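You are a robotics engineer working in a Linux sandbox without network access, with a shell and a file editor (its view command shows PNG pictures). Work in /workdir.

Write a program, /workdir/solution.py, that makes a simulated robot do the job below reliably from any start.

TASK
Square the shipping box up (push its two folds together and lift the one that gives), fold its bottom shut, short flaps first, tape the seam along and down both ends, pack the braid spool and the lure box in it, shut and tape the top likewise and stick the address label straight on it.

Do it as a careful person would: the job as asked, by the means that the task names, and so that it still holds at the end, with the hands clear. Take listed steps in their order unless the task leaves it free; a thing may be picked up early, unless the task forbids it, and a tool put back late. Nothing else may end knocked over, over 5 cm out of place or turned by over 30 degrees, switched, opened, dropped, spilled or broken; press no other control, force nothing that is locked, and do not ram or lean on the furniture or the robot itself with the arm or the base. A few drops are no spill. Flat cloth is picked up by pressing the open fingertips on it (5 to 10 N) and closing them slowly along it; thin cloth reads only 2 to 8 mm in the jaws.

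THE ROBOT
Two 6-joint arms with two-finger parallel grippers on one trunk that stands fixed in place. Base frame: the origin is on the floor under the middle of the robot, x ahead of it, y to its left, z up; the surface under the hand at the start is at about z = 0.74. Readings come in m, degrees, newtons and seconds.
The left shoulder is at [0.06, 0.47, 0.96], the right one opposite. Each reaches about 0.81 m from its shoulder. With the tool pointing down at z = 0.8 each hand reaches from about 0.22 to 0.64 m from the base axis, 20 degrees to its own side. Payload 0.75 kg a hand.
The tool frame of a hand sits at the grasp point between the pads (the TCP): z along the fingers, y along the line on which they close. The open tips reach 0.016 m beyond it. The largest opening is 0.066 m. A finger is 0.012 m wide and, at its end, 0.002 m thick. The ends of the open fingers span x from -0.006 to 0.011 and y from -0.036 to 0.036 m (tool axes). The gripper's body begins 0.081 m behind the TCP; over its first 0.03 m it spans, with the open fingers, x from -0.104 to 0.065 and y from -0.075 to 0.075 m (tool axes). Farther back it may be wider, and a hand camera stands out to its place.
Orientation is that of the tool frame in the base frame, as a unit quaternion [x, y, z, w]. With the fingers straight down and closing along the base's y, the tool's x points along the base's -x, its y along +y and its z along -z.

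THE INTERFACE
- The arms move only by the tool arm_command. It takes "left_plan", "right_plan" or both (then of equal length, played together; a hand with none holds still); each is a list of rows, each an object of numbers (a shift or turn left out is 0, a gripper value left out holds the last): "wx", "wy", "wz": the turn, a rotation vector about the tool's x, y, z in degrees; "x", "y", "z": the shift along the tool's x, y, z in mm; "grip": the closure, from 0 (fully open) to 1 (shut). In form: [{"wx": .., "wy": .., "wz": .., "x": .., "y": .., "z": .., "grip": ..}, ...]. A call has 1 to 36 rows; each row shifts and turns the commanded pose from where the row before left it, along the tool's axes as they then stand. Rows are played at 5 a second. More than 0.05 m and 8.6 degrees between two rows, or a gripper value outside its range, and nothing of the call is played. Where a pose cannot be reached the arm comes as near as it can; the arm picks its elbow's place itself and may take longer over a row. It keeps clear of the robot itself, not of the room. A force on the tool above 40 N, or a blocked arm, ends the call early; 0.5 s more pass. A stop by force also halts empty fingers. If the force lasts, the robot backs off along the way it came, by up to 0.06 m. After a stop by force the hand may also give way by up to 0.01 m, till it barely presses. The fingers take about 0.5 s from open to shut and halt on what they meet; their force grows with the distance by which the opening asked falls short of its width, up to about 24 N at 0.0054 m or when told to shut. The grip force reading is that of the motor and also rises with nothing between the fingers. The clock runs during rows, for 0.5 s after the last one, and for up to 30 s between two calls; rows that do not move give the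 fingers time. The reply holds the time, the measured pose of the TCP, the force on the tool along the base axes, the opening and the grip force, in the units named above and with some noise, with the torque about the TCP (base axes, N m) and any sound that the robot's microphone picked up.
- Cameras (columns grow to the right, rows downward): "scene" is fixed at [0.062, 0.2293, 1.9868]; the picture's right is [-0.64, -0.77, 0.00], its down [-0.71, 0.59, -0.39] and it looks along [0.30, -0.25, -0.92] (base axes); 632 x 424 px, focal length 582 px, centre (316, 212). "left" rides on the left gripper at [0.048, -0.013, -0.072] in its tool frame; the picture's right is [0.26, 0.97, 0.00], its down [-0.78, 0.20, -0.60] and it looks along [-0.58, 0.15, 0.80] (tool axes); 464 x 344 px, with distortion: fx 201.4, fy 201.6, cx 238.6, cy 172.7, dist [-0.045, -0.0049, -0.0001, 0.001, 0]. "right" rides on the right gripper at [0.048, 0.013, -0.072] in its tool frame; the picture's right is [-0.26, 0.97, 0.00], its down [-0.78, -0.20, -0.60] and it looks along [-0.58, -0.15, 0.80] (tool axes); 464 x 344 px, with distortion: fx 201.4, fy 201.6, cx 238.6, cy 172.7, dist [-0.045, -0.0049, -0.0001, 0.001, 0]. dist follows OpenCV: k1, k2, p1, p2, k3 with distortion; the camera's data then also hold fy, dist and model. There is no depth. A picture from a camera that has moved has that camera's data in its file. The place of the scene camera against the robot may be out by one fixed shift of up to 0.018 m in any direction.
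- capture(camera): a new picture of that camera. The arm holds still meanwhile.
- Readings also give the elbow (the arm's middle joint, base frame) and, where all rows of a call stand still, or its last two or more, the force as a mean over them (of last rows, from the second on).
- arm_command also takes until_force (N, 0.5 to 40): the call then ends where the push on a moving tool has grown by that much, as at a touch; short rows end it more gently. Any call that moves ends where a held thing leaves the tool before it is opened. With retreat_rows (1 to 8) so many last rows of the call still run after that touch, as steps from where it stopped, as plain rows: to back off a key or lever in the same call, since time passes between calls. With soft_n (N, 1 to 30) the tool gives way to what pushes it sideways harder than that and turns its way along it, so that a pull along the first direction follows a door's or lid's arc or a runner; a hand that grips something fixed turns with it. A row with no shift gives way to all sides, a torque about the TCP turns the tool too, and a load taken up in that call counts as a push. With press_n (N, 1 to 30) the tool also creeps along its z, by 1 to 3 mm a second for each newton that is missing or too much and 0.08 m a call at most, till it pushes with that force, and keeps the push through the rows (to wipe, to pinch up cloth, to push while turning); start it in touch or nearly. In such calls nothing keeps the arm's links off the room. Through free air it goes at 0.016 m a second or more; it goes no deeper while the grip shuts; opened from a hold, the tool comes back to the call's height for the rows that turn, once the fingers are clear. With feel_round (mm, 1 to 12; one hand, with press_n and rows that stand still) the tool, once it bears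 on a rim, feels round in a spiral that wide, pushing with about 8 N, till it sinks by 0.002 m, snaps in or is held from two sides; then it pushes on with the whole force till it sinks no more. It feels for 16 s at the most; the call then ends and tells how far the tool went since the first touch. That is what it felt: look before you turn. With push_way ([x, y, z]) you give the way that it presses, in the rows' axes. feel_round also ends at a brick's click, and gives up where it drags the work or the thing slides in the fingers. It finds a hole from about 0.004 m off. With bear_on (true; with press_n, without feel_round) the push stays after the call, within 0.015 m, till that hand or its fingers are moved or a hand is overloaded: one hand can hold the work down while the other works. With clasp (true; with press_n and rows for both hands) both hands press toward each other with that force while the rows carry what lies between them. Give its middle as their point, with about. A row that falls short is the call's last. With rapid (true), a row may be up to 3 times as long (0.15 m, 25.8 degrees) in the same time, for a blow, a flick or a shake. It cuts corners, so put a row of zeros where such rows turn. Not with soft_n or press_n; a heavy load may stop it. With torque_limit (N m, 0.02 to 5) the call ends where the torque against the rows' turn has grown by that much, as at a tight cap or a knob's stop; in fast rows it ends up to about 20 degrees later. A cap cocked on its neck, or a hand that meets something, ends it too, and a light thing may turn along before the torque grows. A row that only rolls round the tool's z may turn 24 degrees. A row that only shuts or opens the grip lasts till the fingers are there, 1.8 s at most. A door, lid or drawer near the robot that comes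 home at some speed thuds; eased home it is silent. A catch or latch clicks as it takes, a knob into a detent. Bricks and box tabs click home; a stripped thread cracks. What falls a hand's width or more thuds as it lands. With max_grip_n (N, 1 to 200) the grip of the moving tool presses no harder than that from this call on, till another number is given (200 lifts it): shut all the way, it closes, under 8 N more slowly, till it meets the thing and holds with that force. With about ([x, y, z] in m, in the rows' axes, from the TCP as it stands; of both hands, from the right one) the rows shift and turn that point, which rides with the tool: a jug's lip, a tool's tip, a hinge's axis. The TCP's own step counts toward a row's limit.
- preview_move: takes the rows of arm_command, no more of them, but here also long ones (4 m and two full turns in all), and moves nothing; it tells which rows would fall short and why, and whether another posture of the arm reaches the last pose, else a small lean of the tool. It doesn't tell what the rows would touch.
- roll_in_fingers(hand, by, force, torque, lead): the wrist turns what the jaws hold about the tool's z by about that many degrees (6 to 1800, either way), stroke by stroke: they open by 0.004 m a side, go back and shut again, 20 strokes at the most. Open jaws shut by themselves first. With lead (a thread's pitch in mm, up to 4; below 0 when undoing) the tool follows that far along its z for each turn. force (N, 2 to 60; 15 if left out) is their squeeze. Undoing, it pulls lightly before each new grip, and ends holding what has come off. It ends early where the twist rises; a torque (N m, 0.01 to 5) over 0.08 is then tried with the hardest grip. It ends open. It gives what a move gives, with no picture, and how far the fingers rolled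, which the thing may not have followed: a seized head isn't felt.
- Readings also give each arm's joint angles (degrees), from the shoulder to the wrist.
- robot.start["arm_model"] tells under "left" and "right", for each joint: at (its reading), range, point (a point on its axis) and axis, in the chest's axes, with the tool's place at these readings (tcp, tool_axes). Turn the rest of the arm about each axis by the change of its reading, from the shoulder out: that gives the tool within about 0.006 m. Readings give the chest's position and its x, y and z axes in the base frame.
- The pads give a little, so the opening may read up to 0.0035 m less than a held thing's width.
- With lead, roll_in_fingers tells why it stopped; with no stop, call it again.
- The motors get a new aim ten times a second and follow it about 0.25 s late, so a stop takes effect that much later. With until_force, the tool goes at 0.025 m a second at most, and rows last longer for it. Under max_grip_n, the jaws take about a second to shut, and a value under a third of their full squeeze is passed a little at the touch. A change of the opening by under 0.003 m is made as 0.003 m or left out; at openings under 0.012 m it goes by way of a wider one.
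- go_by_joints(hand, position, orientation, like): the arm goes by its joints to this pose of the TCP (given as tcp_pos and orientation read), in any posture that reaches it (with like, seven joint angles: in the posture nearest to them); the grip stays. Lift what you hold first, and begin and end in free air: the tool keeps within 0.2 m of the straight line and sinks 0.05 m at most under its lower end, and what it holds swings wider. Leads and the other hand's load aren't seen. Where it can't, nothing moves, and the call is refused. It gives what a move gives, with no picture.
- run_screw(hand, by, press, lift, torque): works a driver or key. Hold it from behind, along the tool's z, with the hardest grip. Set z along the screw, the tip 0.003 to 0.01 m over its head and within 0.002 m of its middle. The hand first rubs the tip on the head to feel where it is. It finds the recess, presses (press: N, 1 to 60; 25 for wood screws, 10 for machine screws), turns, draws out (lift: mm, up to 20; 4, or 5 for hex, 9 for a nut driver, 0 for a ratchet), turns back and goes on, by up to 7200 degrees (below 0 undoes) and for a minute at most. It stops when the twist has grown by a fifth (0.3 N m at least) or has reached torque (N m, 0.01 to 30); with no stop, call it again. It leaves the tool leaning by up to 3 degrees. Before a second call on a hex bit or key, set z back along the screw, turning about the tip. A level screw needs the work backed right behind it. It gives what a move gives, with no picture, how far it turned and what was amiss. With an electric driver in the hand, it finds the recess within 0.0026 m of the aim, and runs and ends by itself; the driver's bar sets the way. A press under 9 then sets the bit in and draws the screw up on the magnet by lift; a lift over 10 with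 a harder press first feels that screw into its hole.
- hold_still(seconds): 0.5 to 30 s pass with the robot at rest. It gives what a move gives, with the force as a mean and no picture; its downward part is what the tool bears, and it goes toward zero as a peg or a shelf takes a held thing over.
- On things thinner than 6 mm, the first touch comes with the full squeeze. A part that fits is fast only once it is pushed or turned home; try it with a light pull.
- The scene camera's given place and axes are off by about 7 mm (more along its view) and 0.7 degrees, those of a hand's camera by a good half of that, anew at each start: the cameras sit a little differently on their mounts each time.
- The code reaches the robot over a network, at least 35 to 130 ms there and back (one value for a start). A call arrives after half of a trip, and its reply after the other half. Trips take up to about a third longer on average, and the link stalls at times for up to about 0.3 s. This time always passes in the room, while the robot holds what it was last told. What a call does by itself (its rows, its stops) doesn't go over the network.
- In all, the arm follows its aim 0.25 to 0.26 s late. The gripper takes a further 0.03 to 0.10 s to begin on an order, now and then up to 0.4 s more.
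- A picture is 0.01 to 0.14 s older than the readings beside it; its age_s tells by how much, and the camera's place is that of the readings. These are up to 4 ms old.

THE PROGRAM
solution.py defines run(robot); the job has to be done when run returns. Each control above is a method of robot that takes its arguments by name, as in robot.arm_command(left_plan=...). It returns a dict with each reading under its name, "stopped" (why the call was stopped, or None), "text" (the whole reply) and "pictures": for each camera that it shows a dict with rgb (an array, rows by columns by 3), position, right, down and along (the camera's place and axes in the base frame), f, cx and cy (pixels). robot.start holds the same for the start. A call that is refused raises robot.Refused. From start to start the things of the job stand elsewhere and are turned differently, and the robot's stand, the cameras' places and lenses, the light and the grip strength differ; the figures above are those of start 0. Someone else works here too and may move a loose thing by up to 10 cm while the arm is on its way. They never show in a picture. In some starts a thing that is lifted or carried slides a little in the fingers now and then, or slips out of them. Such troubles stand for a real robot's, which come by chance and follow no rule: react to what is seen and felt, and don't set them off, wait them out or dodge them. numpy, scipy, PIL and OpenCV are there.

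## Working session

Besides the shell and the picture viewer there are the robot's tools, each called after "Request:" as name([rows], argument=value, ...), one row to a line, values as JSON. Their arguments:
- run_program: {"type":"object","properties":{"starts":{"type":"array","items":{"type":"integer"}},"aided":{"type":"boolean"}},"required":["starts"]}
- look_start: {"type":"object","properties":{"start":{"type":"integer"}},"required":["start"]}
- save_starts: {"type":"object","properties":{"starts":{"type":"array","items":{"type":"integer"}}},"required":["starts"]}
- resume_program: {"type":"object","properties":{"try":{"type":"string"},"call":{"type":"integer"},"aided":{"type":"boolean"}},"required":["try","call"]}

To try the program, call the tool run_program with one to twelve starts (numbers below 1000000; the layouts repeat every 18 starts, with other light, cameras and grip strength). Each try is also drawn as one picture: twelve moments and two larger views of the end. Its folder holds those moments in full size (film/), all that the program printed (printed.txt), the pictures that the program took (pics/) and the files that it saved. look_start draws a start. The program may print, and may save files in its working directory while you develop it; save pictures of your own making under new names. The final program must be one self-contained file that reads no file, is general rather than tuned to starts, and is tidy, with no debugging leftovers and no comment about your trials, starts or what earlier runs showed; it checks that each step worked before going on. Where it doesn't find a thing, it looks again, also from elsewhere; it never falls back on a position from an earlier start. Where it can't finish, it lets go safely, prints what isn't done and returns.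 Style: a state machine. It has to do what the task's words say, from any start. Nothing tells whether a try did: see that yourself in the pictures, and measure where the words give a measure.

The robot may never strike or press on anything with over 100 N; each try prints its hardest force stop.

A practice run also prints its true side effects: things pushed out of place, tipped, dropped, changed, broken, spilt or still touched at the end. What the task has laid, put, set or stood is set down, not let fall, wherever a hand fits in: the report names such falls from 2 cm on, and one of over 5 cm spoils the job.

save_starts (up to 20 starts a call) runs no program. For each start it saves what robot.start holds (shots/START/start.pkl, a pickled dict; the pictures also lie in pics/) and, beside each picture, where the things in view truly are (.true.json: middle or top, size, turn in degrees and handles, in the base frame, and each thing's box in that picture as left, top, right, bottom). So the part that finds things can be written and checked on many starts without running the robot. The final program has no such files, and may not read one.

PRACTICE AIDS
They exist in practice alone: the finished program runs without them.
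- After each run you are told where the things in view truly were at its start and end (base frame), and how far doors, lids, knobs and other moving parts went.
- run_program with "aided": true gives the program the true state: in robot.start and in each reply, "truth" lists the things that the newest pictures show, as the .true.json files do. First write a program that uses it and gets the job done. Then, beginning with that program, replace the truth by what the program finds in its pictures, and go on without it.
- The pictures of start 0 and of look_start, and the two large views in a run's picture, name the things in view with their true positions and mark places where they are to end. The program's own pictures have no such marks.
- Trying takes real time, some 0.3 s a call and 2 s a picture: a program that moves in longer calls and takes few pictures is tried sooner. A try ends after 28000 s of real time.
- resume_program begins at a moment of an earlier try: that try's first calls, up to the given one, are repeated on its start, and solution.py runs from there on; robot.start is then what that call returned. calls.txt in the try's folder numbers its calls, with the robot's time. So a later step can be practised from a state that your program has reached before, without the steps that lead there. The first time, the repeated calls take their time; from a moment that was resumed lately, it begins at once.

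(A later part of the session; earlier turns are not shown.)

```bash
cd /workdir; ls; wc -l src/*.py; diff -r src src_155 | head -400
```

```text
dev
pics
runs
shots
solution.py
solution_final_126.py
solution_final_142.py
solution_final_148.py
solution_final_155.py
src
src_111
src_115
src_120
src_125
src_137
src_140
src_142
src_148
src_154
src_155
src_hook
src_pre_wrap
start0
   444 src/a_core.py
   530 src/b_see.py
   273 src/c_poses.py
  1095 src/d_job.py
  2342 total
diff -r src/b_see.py src_155/b_see.py
308,312d307
< GUN_UPTURNED = Thing(('red', [slab(-0.107, 0.005, -0.011, 0.011, -0.022, 0.006),
<                               slab(0.058, 0.106, -0.06, -0.042, 0.021, 0.022)], ()),
<                      ('tape', prism(V(0.082, -0.027, -0.003), 0.053, 0.024, 12), ()))
< GUN_ON_ROLL = Thing(*[(colour, list(zip(*blocks(slabs, 0.021 * Z, rot(Y, -20) @ rot(X, -90)))), ())
<                       for colour, slabs in (('red', [HANDLE]), GUN.parts[1][:2])])
332,337c327,332
< def lost_gun(pictures, *postures):
<     """Finds the gun by its handle, at any turn. Gives its posture, its pose and the share that bears them out."""
<     (p, G), _ = Thing(('red', [HANDLE], ())).find(pictures, REGION[GUN][0], 0.28, 90)
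<     ends = (p, G), (p + 2 * G @ HANDLE[0], G @ rot(Z, 180))
<     return max(((posture, *posture.refit(pictures, end)) for posture in postures for end in ends),
<                key=lambda fit: fit[2])
---
> def upturned_gun(hand_view, scene):
>     """The pose of the gun's handle, if the red hub of the roll shows on the wrong side of that."""
>     (p, G), share = Thing(('red', [HANDLE], ())).find([hand_view, scene], REGION[GUN][0], 0.28, 60)
>     usual, wrong = scene.sample(scene.colour('red'),
>                                 scene.project(p + V((0.082, 0.04, 0.027), (0.082, -0.048, 0.027)) @ G.T))
>     return (p, G) if share > 0.5 and wrong > usual + 0.5 else None
diff -r src/c_poses.py src_155/c_poses.py
6d5
< GUN_VIEWS = [(V(x, y, 1.03), lean(-X, 8, rot(Z, -165) @ DOWN)) for x, y in ((0.5, -0.47), (0.47, -0.57), (0.47, -0.38))]
254,260c253,256
< def gun_by_end(gun, raised, drag, upturned):
<     """Fingers on the handle where its end can swing through between them. By the time that the gun
<     stands upright they have dragged its nose so far ahead, and the wrist has leant back."""
<     p, R = gun_grip(gun, raised, V(-0.045, 0, 0))
<     ahead, part = gun[1][:, 0], 1 - cosd(raised)
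<     return within_reach('right', at(p + R @ TIP - 0.014 * Z + drag * part * ahead,
<                                     lean(-ahead, 25 * (part - upturned), rot(Z, 180 * upturned) @ R)))
---
> def gun_by_end(gun, raised, turned=0.0):
>     """Upright fingers on the handle's end, where the gun can swing through between them. They drag its nose."""
>     p, R = gun_grip(gun, raised, V(-0.055, 0, 0))
>     return within_reach('right', (p - 0.014 * Z - 0.04 * cosd(raised) * gun[1][:, 0], rot(Z, turned) @ R))
diff -r src/d_job.py src_155/d_job.py
16d15
< GUN_POSTURES = {GUN: 'fetch_gun', GUN_UPTURNED: 'right_gun', GUN_ON_ROLL: 'topple_gun'}
30,31c29,30
<     'seek_gun': 'return_gun', 'right_gun': 'check_gun', 'topple_gun': 'check_gun', 'put_item_back': 'place_box',
<     'make_room': 'pick_label', 'check_flaps': 'shut_end', 'slide_box': 'check_tape'}
---
>     'right_gun': 'fetch_gun', 'put_item_back': 'place_box', 'make_room': 'pick_label', 'check_flaps': 'shut_end',
>     'slide_box': 'check_tape'}
57c56
<         self.gun = self.gun_home = self.errand = self.held = self.seat = self.aside = self.level = None
---
>         self.gun_home = self.upturned = self.held = self.seat = self.aside = self.level = None
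221,227c220,223
<     def look_right(self, *views):
<         """Pictures of the table's right part, from the given places or from another one at each try."""
<         pictures = []
<         for view in views or [GUN_VIEWS[(self.tries() - 1) % 3]]:
<             self.body.swing(0.95, {'right': 0}, right=view)
<             pictures += self.take_past_box('right', 'scene')
<         return pictures
---
>     def look_right(self):
>         viewpoint = (V(0.5, -0.47, 1.03), V(0.47, -0.57, 1.03), V(0.47, -0.38, 1.03))[(self.tries() - 1) % 3]
>         self.body.swing(0.95, {'right': 0}, right=(viewpoint, lean(-X, 8, rot(Z, -165) @ DOWN)))
>         return self.take_past_box('right', 'scene')
566,567c562,563
<             self.done, self.errand = 2 + 3 * self.end, 'start_tape'
<             return 'seek_gun'
---
>             self.done = 2 + 3 * self.end
>             return 'fetch_gun'
581,597d576
<     def seek_gun(self):
<         """Finds the gun. One that has fallen is sought from all sides and in each posture that it can have;
<         if it lies well and is needed once more, it is not put back till then."""
<         self.body.relax('right')
<         posture, share = GUN, 0
<         if not self.gun_astray:
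<             self.gun, share = GUN.find(self.look_right(), *REGION[GUN])
<         if share < 0.35:
<             postures = GUN_POSTURES if self.gun_astray else [GUN]
<             posture, self.gun, share = lost_gun(self.look_right(*GUN_VIEWS, PARK['right']), *postures)
<         needed = self.errand == 'start_tape' or not (self.end and self.tries('finish_tape'))
<         if share < 0.3 or (posture is not GUN and self.tries(GUN_POSTURES[posture]) > 2):
<             return 'seek_gun' if self.tries() < 6 else 'give_up' if needed else 'check_tape'
<         p, G = self.gun
<         lies_well = posture is GUN and max((p + along * G[:, 0])[1] for along in (-0.107, 0.2)) < -0.38
<         return 'check_tape' if lies_well and needed and self.errand == 'return_gun' else GUN_POSTURES[posture]
< 
601,602c580,590
<         body.swing(0.84, right=backed(gun_grip(grippable(self.gun), 0), 0.09))
<         near = self.confirmed(GUN, self.eyes.take('right'), self.gun)
---
>         body.relax('right')
>         middle, shift, yaw = REGION[GUN]
>         pictures = self.look_right()
>         gun, share = GUN.find(pictures, middle, shift, yaw if self.tries() < 3 else 180)
>         if share < 0.35:
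>             self.upturned = upturned_gun(*pictures)
>             if self.upturned and self.gun_home and self.tries('right_gun') < 2:
>                 return 'right_gun'
>             return 'check_tape' if self.gun_astray and self.tries() > 5 else 'fetch_gun'
>         body.swing(0.84, right=backed(gun_grip(grippable(gun), 0), 0.09))
>         near = self.confirmed(GUN, self.eyes.take('right'), gun)
604c592
<             return 'seek_gun'
---
>             return 'fetch_gun'
615c603
<             return 'seek_gun'
---
>             return 'fetch_gun'
621,631c609,611
<         return self.errand if self.holds_gun() else 'return_gun'
< 
<     def topple_gun(self):
<         """Pushes a gun that stands on its roll over onto its plate."""
<         body, (p, G) = self.body, self.gun
<         beside, past = (at(p + G @ V(0.08, y, 0.053), DOWN) for y in (0.055, -0.04))
<         body.swing(0.95, {'right': 1}, right=backed(beside, 0.1))
<         body.move(0.015, right=beside)
<         body.move(0.005, right=past)
<         body.shift(right=0.1 * Z)
<         return 'seek_gun'
---
>         if not self.holds_gun():
>             return 'fetch_gun'
>         return 'return_gun' if self.gun_astray else 'start_tape'
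635,640c615,618
<         body, (p, G) = self.body, self.gun
<         goal = grippable((V(0.35, *self.gun_home[0][1:]), self.gun_home[1]))
<         drag = next((drag for drag in np.arange(0.04, -0.2, -0.02)
<                      if clearance(p + G @ V(NOSE[0] + drag, 0, 0.06), self.box.panels()) > 0.09), -0.2)
<         up = [gun_by_end(self.gun, raised, drag, upturned=True) for raised in range(0, 91, 3)]
<         down = [gun_by_end(goal, raised, 0.04, upturned=False) for raised in range(90, -1, -3)]
---
>         body, (p, G) = self.body, self.upturned
>         start, goal = (p + 0.04 * G[:, 0], G), grippable((V(0.39, *self.gun_home[0][1:]), self.gun_home[1]))
>         up = [gun_by_end(start, raised, 180) for raised in range(0, 91, 3)]
>         down = [gun_by_end(goal, raised) for raised in range(90, -1, -3)]
644,651c622,626
<         if self.holds_gun():
<             self.bearing = ('right',)
<             body.press('right', 2 * Z)
<             body.play(right=up + [shifted(up[-1], 0.025 * Z)])
<             body.swing(0.9, right=shifted(down[0], 0.025 * Z))
<             body.play(right=chain(body.want('right'), down[:7], 0.008))
<             body.grip(200, right=1)
<             body.play(right=chain(body.want('right'), down[7:], 0.008))
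---
>         self.bearing = ('right',)
>         body.press('right', 2 * Z)
>         body.play(right=up + [backed(up[-1], 0.025)])
>         body.swing(0.9, right=backed(down[0], 0.025))
>         body.play(right=chain(body.want('right'), down, 0.008))
656c631
<         return 'seek_gun'
---
>         return 'fetch_gun'
804c779
<         if body.want('right')[0][0] < 0.3 and self.errand == 'start_tape':
---
>         if body.want('right')[0][0] < 0.3:
806c781
<         if body.want('right')[0][1] > -0.35 and self.errand == 'start_tape':
---
>         if body.want('right')[0][1] > -0.35:
827,828c802
<         self.errand = 'return_gun'
<         return 'seek_gun' if self.gun_astray and self.tries() < 5 else 'check_tape'
---
>         return 'fetch_gun' if self.gun_astray and self.tries() < 4 else 'check_tape'
```

```bash
cd /workdir; cat src/d_job.py
```

```text
# ----------------------------------------------------------------------------------- the job

# The joint angles from which each hand's camera looks at the flat box for the calibration.
SURVEY = {'left': ((-61, -2, 123, -14, 19, 8), (-63, 18, 97, 18, 23, 107), (-82, 41, 57, 41, 61, 147),
                   (-37, 37, 58, -25, 66, 123), (-45, 39, 54, -35, 84, -4), (-31, 38, 67, -56, 75, -26),
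                   (-44, 1, 127, -110, 19, -94), (-82, 39, 60, 30, 63, -91)),
          'right': ((67, -28, 148, -53, 51, -31), (57, -9, 125, -35, 44, -105), (77, 38, 63, -51, 105, -92),
                    (83, 35, 64, -30, 89, 142), (17, 34, 69, 35, 91, 86), (-14, -26, 150, 66, 48, 133),
                    (37, -43, 149, 18, 36, 53), (9, -26, 147, 55, 54, -2))}
FLAT_Z, BOTTOM_UP_Z, TOP_UP_Z = 0.747, 0.876, 0.793
PACK_PLACE = V(0.36, -0.09, TOP_UP_Z)
LABEL_ASIDE = 0.041
SEAM = ((0.07, 0), (0.04, 10), (0, 18), (-0.04, 24), (-0.08, 30), (-0.112, 42))  # the roller's stops, with the tilt
GUN_POSTURES = {GUN: 'fetch_gun', GUN_UPTURNED: 'right_gun', GUN_ON_ROLL: 'topple_gun'}
MOST_VISITS = 10
OWN_FLAP = {'left': FRONT, 'right': BACK}

STEPS = ('square the box up', 'fold the bottom shut', 'tape the bottom', 'pack the box',
         'fold the top shut', 'tape the top', 'stick the label on')

# Where the job goes on once the hands are free again after trouble in a state, if not in that state itself.
AFTER_TROUBLE = {
    'place_blank': 'find_box', 'push_folds': 'check_open', 'lift_fold': 'check_open', 'check_open': 'find_box',
    'pinch_flap': 'check_open', 'lift_blank': 'find_box',
    'take_front_flap': 'find_box', 'open_box': 'find_box', 'check_square': 'find_box', 'turn_over': 'find_box',
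    'place_box': 'find_box', 'place_item': 'place_box', 'fold_short_flaps': 'shut_end', 'fold_long_flaps': 'shut_end',
    'hold_flaps': 'check_tape', 'fetch_gun': 'return_gun', 'start_tape': 'return_gun', 'finish_tape': 'return_gun',
    'seek_gun': 'return_gun', 'right_gun': 'check_gun', 'topple_gun': 'check_gun', 'put_item_back': 'place_box',
    'make_room': 'pick_label', 'check_flaps': 'shut_end', 'slide_box': 'check_tape'}

# An item is gripped `offset` from its middle, and set down `along` the box with the hand at a `tilt` to the far wall.
Item = namedtuple('Item', 'thing width symmetry offset along tilt')
ITEMS = (Item(LURE, 0.045, 180, 0.03, 0.046, 8), Item(SPOOL, 0.056, 15, 0.003, -0.014, 0))
FALLEN = {LURE: [Item(LURE_ON_SIDE, 0.035, 180, 0.03, 0.046, 8)], SPOOL: []}


def spread(place=0.0, height=0.0, yaw=0.0, tilt=0.0, corner=0.0, flaps=0.0):
    return np.r_[place, place, height, yaw, tilt, tilt, corner, np.broadcast_to(flaps, 4), np.zeros(4)]


def at_work(box):
    """The standing box at the place where its ends are shut."""
    return box.moved((0.39, -0.115, box.middle[2]), rot(Z, -35) @ STANDING)


class Job:
    """The state machine: each state does one step, checks it, and returns the next state."""

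    def __init__(self, robot):
        self.body = Body(robot)
        self.eyes = Eyes(self.body)
        self.box, self.end = Box((0.42, -0.17, FLAT_Z), FLAT, 2), 0
        self.overbend, self.roller_force = 144, 7
        self.pictures = self.hanging = self.item = self.picked = None
        self.gun = self.gun_home = self.errand = self.held = self.seat = self.aside = self.level = None
        self.gun_astray, self.packed, self.droop, self.slant = False, 0, 0.0, 0.0
        self.bearing, self.way_back = (), []
        self.state, self.failed, self.done, self.visits = 'survey', None, 0, {}

    def run(self):
        while self.state:
            key = self.state, self.end + self.packed
            self.visits[key] = self.visits.get(key, 0) + 1
            self.state = self.step(self.state) if self.visits[key] <= MOST_VISITS else self.give_up()
        undone = STEPS[self.done:] + ('put the tape gun back',) * self.gun_astray
        print('Not done: ' + ', '.join(undone) if undone else 'The box is packed, taped and labelled.')

    def step(self, state):
        try:
            return getattr(self, state)()
        except (Trouble, self.body.robot.Refused) as trouble:
            print(f'Trouble in {state}: {trouble}')
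            if state != 'recover':
                self.failed = state
            return 'recover'

    def tries(self, state=None):
        return self.visits.get((state or self.state, self.end + self.packed), 0)

    # ---- getting out of trouble

    def recover(self):
        """Sets down and lets go what the hands bear, and takes them up into free air."""
        body = self.body
        with contextlib.suppress(Blocked):
            self.set_down()
        body.relax(*HANDS)
        for hand in HANDS:
            astride = self.failed == 'pinch_flap' and hand == 'right'
            if astride or (self.pinches_card(hand) and self.failed != 'lay_label'):
                self.release_flaps(hand)
            elif hand in self.bearing:
                body.move(rows=8, grip={hand: 0}, max_grip_n=200, **{hand: backed(body.want(hand), 0.005)})
        self.bearing = ()
        low = [hand for hand in HANDS if steps_between(body.want(hand), PARK[hand], 0.05, 20) > 1]
        for back in (0.03, 0) if low else ():
            lift = np.clip(1.14 - min(body.want(hand)[0][2] for hand in low), 0, 0.12)
            clear = {hand: shifted(backed(body.want(hand), back), lift * Z) for hand in low}
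            with contextlib.suppress(Blocked):
                body.move(0.015, **{hand: within_reach(hand, pose) for hand, pose in clear.items()})
                break
        for hand in HANDS:
            try:
                body.reset(hand)
            except body.robot.Refused:
                body.reset(hand, PARK[hand])
        return AFTER_TROUBLE.get(self.failed, self.failed)

    def set_down(self):
        body = self.body
        way_back, self.way_back = self.way_back, []
        if way_back and self.pinches_card('right'):
            self.park('left')
            body.play(right=way_back)
        while self.bearing and all(body.lag(hand)[2] < 0.007 and hand_points(body.want(hand))[:, 2].min() > 0.755
                                   for hand in self.bearing):
            body.shift(0.005, **dict.fromkeys(self.bearing, -0.01 * Z))

    def give_up(self):
        self.failed = None
        self.step('recover')
        if self.holds_gun():
            self.step('return_gun')
        self.step('leave')

    def leave(self):
        self.park(*HANDS)

    def find_box(self):
        """Seeks the box in each posture that it can have now, and goes on from the one that it has."""
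        if self.done < 3:
            flat = Box((0.42, -0.16, FLAT_Z), FLAT, 2)
            guesses = {'place_blank': flat, 'check_open': flat.opened(40),
                       'check_square': Box((0.40, -0.11, BOTTOM_UP_Z), rot(Z, -15) @ STANDING)}
        else:
            guesses = {'place_box': Box(PACK_PLACE, STANDING, flaps=[0] * 4 + [90] * 4)}
        self.overlook(V(*self.box.middle[:2], BOTTOM_UP_Z) + rot(Z, 120 * self.tries()) @ (0.02 * X))
        pictures, found = self.eyes.take('scene', *HANDS), {}
        for state, guess in guesses.items():
            start, _ = guess.shape().search(pictures, guess.values(), 0.2, 55)
            spreads = spread(0.02, yaw=5, corner=8 * (guess.corner > 2))
            x, share, _ = guess.shape().fit(pictures, start, spreads, (20, 12, 6, 3, 3))
            found[state] = share, guess.changed(x)
        state = max(found, key=lambda state: found[state][0])
        if found[state][0] < 0.45:
            return 'find_box'
        self.box = found[state][1]
        self.park(*HANDS)
        return state

    # ---- looking

    def see_box(self, cameras, *guesses, search=True, scan=(), **spreads):
        """Fits the box to new pictures; where it isn't as any guess has it, seeks it round the best one.
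        The flaps named in `scan` are tried at all angles that they can have by now."""
        pictures, spreads = self.eyes.take(*cameras), spread(**spreads)
        fits = {guess: guess.shape().fit(pictures, guess.values(), spreads, (20, 12, 6, 3, 3))
                for guess in guesses or [self.box]}
        guess, (x, share, _) = max(fits.items(), key=lambda pair: pair[1][1])
        shape = guess.shape()
        if share < 0.7 and search:
            start, _ = shape.search(pictures, guess.values(), 0.13, 40)
            elsewhere = shape.fit(pictures, start, spreads)
            if elsewhere[1] > max(share + 0.08, 0.4):
                x, share, _ = elsewhere
        for flap in scan:
            most = 90 if flap in (FAR, NEAR) or self.tries('fold_long_flaps') else 0
            options = [x] + [np.where(np.arange(15) == 7 + flap, angle, x) for angle in range(-50, most + 1, 10)]
            x = max(options, key=lambda option: shape.evidence(pictures, option) + 3 * (option is x))
        if scan:
            x, share, _ = shape.fit(pictures, x, spreads, (8, 4, 3))
        if share < 0.4 and len(cameras) == 3:
            raise Trouble('the box is not seen')
        self.box, self.pictures = guess if share < 0.35 else guess.changed(x), pictures
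        return self.box

    def take_past_box(self, *cameras):
        """Pictures of things that the box may hide in part."""
        pictures = self.eyes.take(*cameras)
        for picture in pictures:
            picture.screens = joined(picture.screens, self.box.panels())
        return pictures

    def confirmed(self, thing, pictures, pose):
        """The thing's pose in pictures from close by, or None if it is no longer where it was seen."""
        near, share = thing.refit(pictures, pose)
        return near if share * min(self.tries(), 2) > 0.45 and steps_between(pose, near, 0.016, 10) == 1 else None

    def gripped_as_seen(self, hand, thing, pose):
        """Whether the thing between the fingers still lay at its pose when they shut."""
        pictures = self.eyes.take(hand)
        fits = {by: thing.fit(pictures, shifted(pose, by * pose[1][:, 0]), (0.02, 0.01, 0.003, 5, 3, 3),
                              (40, 24, 12, 6, 3, 3)) for by in (0, -0.05, 0.05)}
        (p, _), _ = fits[max(fits, key=lambda by: fits[by][1] - 3.4 * abs(by))]
        return abs((p - pose[0]) @ pictures[0].tool[1][:, 0]) < 0.012 + 0.002 * self.tries()

    def box_has_moved(self, *cameras):
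        before, within = self.box, 0.012 + 0.008 * max(self.tries() - 3, 0)
        return not self.see_box(['scene', *cameras], place=0.01, yaw=3).near(before, within, 420 * within)

    def overlook(self, middle):
        target = middle + 0.04 * Z
        left = look('left', target, facing(unit(V(-0.3, 1, 0)), 28), 0.36)
        right = look('right', target, facing(unit(V(-0.1, -1, 0)), 10), 0.38)
        self.body.swing(target[2] + 0.13, dict.fromkeys(HANDS, 0), left=within_reach('left', left), right=right)

    def inspect(self, scan=range(4)):
        """Looks at the standing box from three sides."""
        self.overlook(self.box.middle)
        flaps = [6 * (flap in scan) for flap in range(4)]
        return self.see_box(['scene', *HANDS], scan=scan, place=0.015, yaw=5, corner=4, flaps=flaps)

    def look_left(self):
        """Pictures of the table's left part, from another place at each try."""
        target = (V(0.42, 0.16, 0.76), V(0.36, 0.26, 0.76), V(0.40, 0.06, 0.76))[(self.tries() - 1) % 3]
        self.body.swing(0.97, {'left': 0}, left=look('left', target, facing(unit(V(-0.5, 1, 0)), 8), 0.36, 18))
        return self.take_past_box('left', 'scene')

    def look_right(self, *views):
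        """Pictures of the table's right part, from the given places or from another one at each try."""
        pictures = []
        for view in views or [GUN_VIEWS[(self.tries() - 1) % 3]]:
            self.body.swing(0.95, {'right': 0}, right=view)
            pictures += self.take_past_box('right', 'scene')
        return pictures

    def park(self, *hands):
        self.body.swing(**{hand: PARK[hand] for hand in hands})

    # ---- squaring up

    def survey(self):
        body, eyes = self.body, self.eyes
        for hand in HANDS:
            body.reset(hand, PARK[hand])
        body.grip(left=0, right=0)
        eyes.tints.clear()
        pictures = eyes.take('scene')
        for hand in HANDS:
            for joints in SURVEY[hand][::1 if self.tries() % 2 else -1]:
                body.swing(0.92, **{hand: fk(hand, joints)[:2]})
                pictures += eyes.take(hand)
            self.park(hand)
        pictures += eyes.take('scene')
        shape, values = self.box.shape(), self.box.values()
        found = [shape.search([picture], values, 0.18, 35) for picture in (pictures[0], pictures[-1])]
        if min(contrast for _, contrast in found) < 0.4:
            found = [shape.search(pictures, values, 0.18, 35)] * 2
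        first, last = (self.box.changed(x) for x, _ in found)
        if not first.near(last, 0.02, 8):
            return 'survey'
        self.box, share = eyes.calibrate(pictures, last)
        for hand in HANDS:
            body.reset(hand, PARK[hand])
        return 'place_blank' if share > (0.75 if self.tries() < 4 else 0.65) else 'survey'

    def place_blank(self):
        """Slides the flat box to where the hands have room at both its folds."""
        body = self.body
        solids = obstacles(self.look_left(), LURE, SPOOL, LABEL) + obstacles(self.look_right(), GUN)
        box = self.see_box(['scene', *HANDS], place=0.02, yaw=4)
        goal = push_place(box, joined(TRUNK, *solids), 0.008 + 0.004 * self.tries())
        if box.near(goal, 0.007, 3):
            return 'push_folds'
        aside = np.clip(-0.185 - min(box.middle[1], goal.middle[1]), 0, 0.06)

        def holds(z):
            return {hand: blank_hold(hand, box, aside, z) for hand in HANDS}
        body.swing(0.85, dict.fromkeys(HANDS, 1), **holds(0.12))
        if self.box_has_moved(*HANDS):
            return 'place_blank'
        body.move(**holds(0.02))
        for hand in HANDS:
            body.press(hand, -5 * Z)
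        body.move(0.004, **holds(0.005))
        way = box.way_to(goal, 0.006, 1.5) + [goal] * 3
        body.track(**{hand: [blank_hold(hand, on_way, aside, 0.005) for on_way in way] for hand in HANDS})
        body.relax(*HANDS)
        body.shift(0.015, **dict.fromkeys(HANDS, 0.1 * Z))
        box = self.see_box(['scene', *HANDS], goal, place=0.02, yaw=4)
        return 'push_folds' if box.near(goal, 0.012, 6) else 'place_blank'

    def push_folds(self):
        """Sets the fingertips down beside both folds, and pushes those together."""
        body = self.body

        def hands(up):
            return {hand: fold_push(hand, self.box, 0.006, up) for hand in HANDS}
        body.swing(self.box.middle[2] + 0.1, dict.fromkeys(HANDS, 0), **hands(0.11))
        if self.box_has_moved(*HANDS):
            return 'check_open'
        body.move(**hands(0.07))
        body.settle(*HANDS)
        for up in (0.05, 0.03, 0.012):
            body.move(0.008, **hands(up))
< truncated lines 298-795 >
...ose down where it lay, and lowers the handle in a light grip."""
        body, home = self.body, self.gun_home
        body.relax('left')
        body.shift(0.015, left=0.05 * Z)
        body.swing(self.box.middle[2] + 0.1, left=PARK['left'])
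        if not self.holds_gun():
            return 'check_gun' if home else 'check_tape'
        body.press('right', 4 * Z)
        self.aside = -0.2
        if body.want('right')[0][0] < 0.3 and self.errand == 'start_tape':
            body.move(right=self.gun_pose(-0.1, 0.06, 0))
        if body.want('right')[0][1] > -0.35 and self.errand == 'start_tape':
            body.move(right=self.gun_pose(0.1, max(0.04, 0.95 - self.box.rim()[0][2]), 0))
        body.swing(0.9, right=gun_aloft(home))
        self.see_roller()
        tip = np.maximum(self.held[1].T @ (TIP - self.held[0]), (-1, -1, -0.02))
        raised = math.degrees(math.asin(self.held[1][2, 0]))
        body.move(right=backed(gun_grip(home, raised, tip), 0.02))
        body.press('right', 2 * Z)
        body.move(0.006, right=gun_grip(home, raised, tip))
        body.grip(10, right=1)
        body.play(right=[gun_grip(home, angle, tip) for angle in np.linspace(raised, 0, 17)])
        body.relax('right')
        body.grip(200, right=0)
        body.shift(right=0.1 * Z)
        return 'check_gun'

    def check_gun(self):
        self.body.relax('right')
        self.body.swing(self.box.middle[2] + 0.12, {'right': 0}, right=backed(gun_grip(self.gun_home, 0), 0.1))
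        gun, share = GUN.refit(self.eyes.take('right'), self.gun_home)
        self.gun_astray = bool(share < 0.5 or steps_between(self.gun_home, gun, 0.025, 14) > 1)
        self.errand = 'return_gun'
        return 'seek_gun' if self.gun_astray and self.tries() < 5 else 'check_tape'

    def check_tape(self):
        rim = self.box.rim()
        self.body.swing(rim[0][2] + 0.1, dict.fromkeys(HANDS, 0), **{hand: end_look(hand, rim) for hand in HANDS})
        box = self.see_box(['scene', *HANDS], scan=[FRONT, BACK], place=0.015, yaw=5, flaps=(4, 0, 4, 0))
        places = [(along, 0) for along in np.linspace(-0.1, 0.1, 6)]
        places += itertools.product((-0.122, 0.122), (0.014, 0.03, 0.047)[:3 if self.tries('finish_tape') < 3 else 2])
        if all([tape_shown(self.pictures, box.rim(), *place) for place in places]):
            box.flaps[:4], self.done = 90, 3 + 3 * self.end
            return 'pick_label' if self.end else 'turn_over'
        return 'hold_flaps'

    # ---- packing

    def turn_over(self):
        """Clasps the box between the two hands, lifts it, turns it over and sets it down on its bottom."""
        body, box = self.body, self.box
        start, high, end = box.middle - 0.019 * Z, V(0.38, -0.04, 0.99), PACK_PLACE + 0.019 * Z
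        low = V(max(start[0], 0.38), *start[1:])
        keys = np.array([(*start, box.yaw(), 0, 36, min(32 + 300 * (low - start)[0], 42)), (*low, -15, 0, 34, 4),
                         (*low + 0.02 * Z, -15, 0, 30, 0), (*low + 0.09 * Z, -12, 0, 10, 0),
                         (*high, 0, 0, 0, 0), (*high, 0, -90, 0, 0), (*high, 0, -180, 0, 0),
                         (*end + V(0, -0.025, 0.085), 0, -180, 0, 0), (*end + V(0, -0.025, 0.025), 0, -180, -30, 0),
                         (*end + 0.012 * Z, 0, -180, -36, -3), (*end - 0.004 * Z, 0, -180, -38, -8)])

        def hands(key, gap=0.0, up=0.0):
            return {hand: shifted(clasp(hand, key, gap), up * Z) for hand in HANDS}
        body.swing(1.0, dict.fromkeys(HANDS, 0), **hands(keys[0], 0.03, 0.09))
        if self.box_has_moved():
            return 'turn_over'
        body.move(**hands(keys[0], 0.025))
        body.move(0.006, **hands(keys[0]))
        for first, last in zip([keys[0], *keys], keys):
            self.squeeze(6, rot(Z, last[3]) @ Y)
            path = [hands(key) for key in np.linspace(first, last, 11)[1:]]
            body.play(**{hand: [poses[hand] for poses in path] for hand in HANDS})
            self.bearing = HANDS
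            if (body.lag('right') - body.lag('left')) @ rot(Z, last[3]) @ Y > 0.035:
                self.bearing = ()
                raise Trouble('the box is not between the hands')
        self.bearing = ()
        body.relax(*HANDS)
        body.move(rows=8, **hands(keys[-1]))
        body.move(0.008, **hands(keys[-1], 0.015, 0.005))
        body.move(**hands(keys[-1], 0.04, 0.15))
        self.box, self.end = Box(PACK_PLACE, STANDING, 180 - box.corner, [0] * 4 + [90] * 4), 1
        return 'place_box'

    def place_box(self):
        box = self.inspect()
        bottom_up = Box((*box.middle[:2], BOTTOM_UP_Z), box.axes, box.corner, [90] * 4 + [0] * 4)
        tape_on_top = all(tape_shown(self.pictures, bottom_up.rim(), along, 0) for along in (-0.06, -0.02, 0.02, 0.06))
        self.end = 0 if tape_on_top and not self.packed else 1
        if not self.end:
            self.box = bottom_up
            return 'turn_over'
        goal = box.moved(PACK_PLACE, STANDING)
        if box.near(goal, 0.014, 8):
            self.park('right')
            return 'pick_item'
        self.move_box(goal)
        return 'place_box'

    def find_item(self, pictures, *near):
        """Seeks the next item in its region, or `near` a place within a distance.
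        Once the hand has held one, it is also sought as it may lie after a fall."""
        upright = ITEMS[self.packed]
        *region, yaw = REGION[upright.thing]
        found = [(item, *item.thing.find(pictures, *(near or region), yaw))
                 for item in [upright] + FALLEN[upright.thing] * bool(self.item)]
        return max(found, key=lambda one: one[2])

    def pick_item(self):
        body = self.body
        body.relax('left')
        pictures = self.look_left()
        item, place, share = self.find_item(pictures)
        if share < (0.48 if self.tries() < 4 else 0.33):
            return 'look_inside' if self.tries() > 2 else 'pick_item'
        others = [later.thing for later in ITEMS[self.packed + 1:]]
        solids = joined(self.box.panels(), TRUNK, *obstacles(pictures, LABEL, *others))
        manner = roomiest(item, place, solids, 5 + 5 * self.tries())
        grip = item_grip(place, item.offset, *manner)
        out = way_out(*BULK[ITEMS[self.packed].thing], place, grip, solids)
        body.swing(0.95, left=shifted(grip, 0.2 * Z))
        body.move(left=shifted(grip, 0.075 * Z))
        body.settle('left')
        near = self.confirmed(item.thing, self.take_past_box('left'), place)
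        if not near:
            body.shift(left=0.125 * Z)
            return 'pick_item'
        self.item, self.picked = item, item_grip(near, item.offset, *manner)
        body.move(left=shifted(self.picked, 0.045 * Z))
        body.settle('left')
        for up in (0.022, 0.011, 0):
            if body.lag('left')[2] < 0.004 + 0.003 * self.tries():
                body.move(0.01, left=shifted(self.picked, up * Z))
        if body.pose('left')[0][2] < self.picked[0][2] + 0.014:
            body.grip(18, left=1)
        if not (self.holds(item) and self.gripped_as_seen('left', item.thing, near)):
            body.grip(left=0)
        elif out.any():
            self.picked = shifted(self.picked, out)
            body.move(0.008, 3, left=shifted(self.picked, 0.01 * Z))
        body.press('left', Z)
        body.shift(0.02, left=0.22 * Z)
        return 'place_item' if self.holds(item) else 'place_box'

    def holds(self, item):
        return item.width - 0.014 < self.body.opening('left') < 0.06

    def place_item(self):
        body, item = self.body, self.item

        def over(z, leaning=25, across=-0.03):
            S = self.box.rim()[1]
            R = lean(-S[:, 0], item.tilt, facing(S[:, 1], leaning))
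            return within_reach('left', at(self.box.middle + S @ V(item.along, across, z - TOP_UP_Z), R))
        self.bearing = ('left',)
        body.swing(0.96, left=over(0.975, 32, 0.06))
        box = self.see_box(['scene', 'left'], place=0.01, yaw=3)
        self.droop = 0 if item.thing is SPOOL else droop(item, self.pictures[-1])
        if self.droop > 15 + 4 * self.tries() or not box.near(Box(PACK_PLACE, STANDING), 0.03, 15):
            return 'put_item_back'
        body.move(left=over(0.97, 35))
        body.move(0.015, left=over(0.9, 28))
        for z in *np.linspace(0.87, 0.764, 5), 0.764:
            body.track(left=line(body.want('left'), over(z), 2))
            if body.lag('left')[2] > 0.022:
                break
        body.relax('left')
        held = self.holds(item)
        down = body.lag('left')[2] < 0.014 and self.see_box(['scene'], place=0.01, yaw=3).near(box, 0.05, 20)
        self.box = box
        if down:
            body.grip(200, left=1 - min(item.width + 0.011, 0.066) / 0.066)
        body.move(0.015, left=over(0.88))
        body.move(left=over(0.97, 30, 0))
        self.bearing = ()
        if not held:
            return 'look_inside'
        return self.next_item() if down else 'put_item_back'

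    def put_item_back(self):
        """Sets the item down where it lay; one that droops is laid down about its low end."""
        body, toward = self.body, unit(self.picked[1][:, 0] * V(1, 1, 0))
        arc = [shifted(self.picked, 0.095 * (sind(angle) * Z + (1 - cosd(angle)) * toward))
               for angle in np.linspace(self.droop, 0, 8)]
        body.swing(0.96, left=shifted(self.picked, 0.22 * Z))
        body.play(left=chain(body.want('left'), arc, 0.015))
        body.relax('left')
        body.grip(200, left=0)
        self.bearing = ()
        body.shift(left=0.22 * Z)
        return 'place_box'

    def next_item(self):
        self.packed += 1
        if self.packed < len(ITEMS):
            return 'pick_item'
        self.done = 4
        return 'shut_end'

    def look_inside(self):
        """Looks whether an item that has left the hand lies in the box."""
        floor = V(*self.box.middle[:2], TABLE + 0.007)
        self.body.swing(0.97, dict.fromkeys(HANDS, 0), left=PARK['left'],
                        right=look('right', floor, facing(-Y, 0), 0.32, 30))
        pictures = self.take_past_box('right', 'scene')
        self.park('right')
        _, (p, _), share = self.find_item(pictures, floor, 0.09)
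        inside = (np.abs((p - floor) @ self.box.rim()[1]) < V(0.11, 0.075, 1)).all()
        return self.next_item() if share > 0.5 and inside else 'pick_item'

    # ---- labelling

    def pick_label(self):
        """Pinches the end of the label that stands out of the feeder, and draws the label off."""
        body = self.body
        self.park('right')
        label, share = LABEL.find(self.look_left(), *REGION[LABEL])
        if share < 0.5:
            return 'pick_label'

        def pinch(x, z):
            return label_pinch(label[0] + label[1] @ V(x - 0.057, 0, z), label[1][:, 0], 16, self.slant)
        self.slant = max(-10, heading(label[0] - SHOULDER['left']) + 18 - heading(label[1][:, 0]))
        room = min(clearance(hand_points(pinch(x, 0)), self.box.panels()) for x in (-0.035, -0.01, 0.014))
        if room < 0.02 and self.tries() < 3:
            return 'make_room'
        body.swing(0.9, {'left': 0.4}, left=pinch(-0.05, 0.07))
        label = self.confirmed(LABEL, self.eyes.take('left', 'scene'), label)
        if not label:
            return 'pick_label'
        body.move(left=pinch(-0.03, 0.008))
        body.settle('left')
        body.move(0.008, left=pinch(0.014, -0.001))
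        body.grip(200, left=1)
        for x, z in ((-0.006, 0.007), (-0.026, 0.017), (-0.036, 0.06), (-0.036, 0.14)):
            body.move(0.01, left=pinch(x, z))
        return 'lay_label'

    def make_room(self):
        """Pushes the shut box away from the feeder."""
        body, rim = self.body, self.box.rim()
        body.swing(0.88, left=nudge('left', rim, 0.11, 0.04))
        for step, out, z in ((0.015, 0.105, -0.025), (0.005, 0.045, -0.025), (0.015, 0.08, 0.05)):
            body.move(step, left=nudge('left', rim, out, z))
        self.park('left')
        self.see_box(['scene'], self.box.moved(self.box.middle - 0.04 * rim[1][:, 1]), place=0.02, yaw=8)
        return 'pick_label'

    def lay_label(self):
        """Lines the label up with the seam and lays it beside that; the right hand pins it as the left lets go."""
        body = self.body
        m, S = rim = self.box.rim()
        aside, turned = LABEL_ASIDE, 0.0

        def over(along, up):
            return label_pinch(m + S @ V(along, aside, up), rot(Z, turned) @ S[:, 0], 20, self.slant)
        body.swing(m[2] + 0.1, {'right': 0}, left=over(-0.04, 0.11), right=label_look(rim))
        m, S = rim = self.see_box(['scene', 'right'], place=0.01, yaw=3).rim()
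        for _ in range(2):
            body.move(0.01, left=over(-0.025, 0.072))
            body.settle('left')
            hanging = rot(Z, turned) @ S @ rot(Y, 35)
            guess = m + S @ V(-0.025, aside, 0.072) + 0.043 * hanging[:, 0], hanging
            (p, R), share = LABEL.fit(self.eyes.take('right', 'scene'), guess, (0.006, 0.006, 0.003, 6, 4, 6),
                                      (16, 8, 4, 3))
            if share < 0.3:
                return 'pick_label'
            askew = heading(S.T @ R[:, 0])
            turned -= askew
            aside -= (p - m) @ S[:, 1] - 0.035 * sind(askew) - LABEL_ASIDE
        for along, up in ((-0.025, 0.07), (-0.028, 0.05), (-0.035, 0.03), (-0.04, 0.015), (-0.042, 0.008)):
            body.move(0.006, left=over(along, up))
        body.swing(m[2] + 0.06, {'right': 1}, right=dab(m + S @ V(0.03, LABEL_ASIDE, 0.05), S))
        body.move(0.008, right=dab(m + S @ V(0.03, LABEL_ASIDE, -0.005), S))
        body.grip(left=0.8)
        body.move(0.005, left=over(-0.08, 0.012))
        body.move(left=over(-0.11, 0.07))
        return 'press_label'

    def see_label(self):
        """Where the label lies on the box, and whether it is straight and wholly on the top."""
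        body, rim = self.body, self.box.rim()
        body.shift(0.015, right=0.04 * Z)
        body.swing(rim[0][2] + 0.06, dict.fromkeys(HANDS, 0), left=PARK['left'], right=label_look(rim))
        m, S = self.see_box(['scene', 'right'], place=0.01, yaw=3).rim()
        (p, R), share = LABEL.refit(self.pictures, (m + S @ V(0, LABEL_ASIDE, 0.002), S))
        return p, share > 0.5 and abs(heading(S.T @ R[:, 0])) < 5 and abs((p - m) @ S[:, 1]) < 0.05

    def press_label(self):
        body = self.body
        middle, _ = self.see_label()
        S = self.box.rim()[1]
        body.swing(middle[2] + 0.06, {'right': 1}, right=dab(middle + 0.03 * Z, S))
        for along, across in itertools.product((0, 0.042, -0.042), (0, 0.024, -0.024)):
            above, below = (dab(middle + S @ V(along, across, up), S) for up in (0.012, -0.009))
            body.play(right=[above] * 2 + line(above, below, 3) + [below] * 3 + line(below, above, 2) + [above])
        if self.see_label()[1]:
            self.done = len(STEPS)
        return 'leave'


def run(robot):
    Job(robot).run()
```

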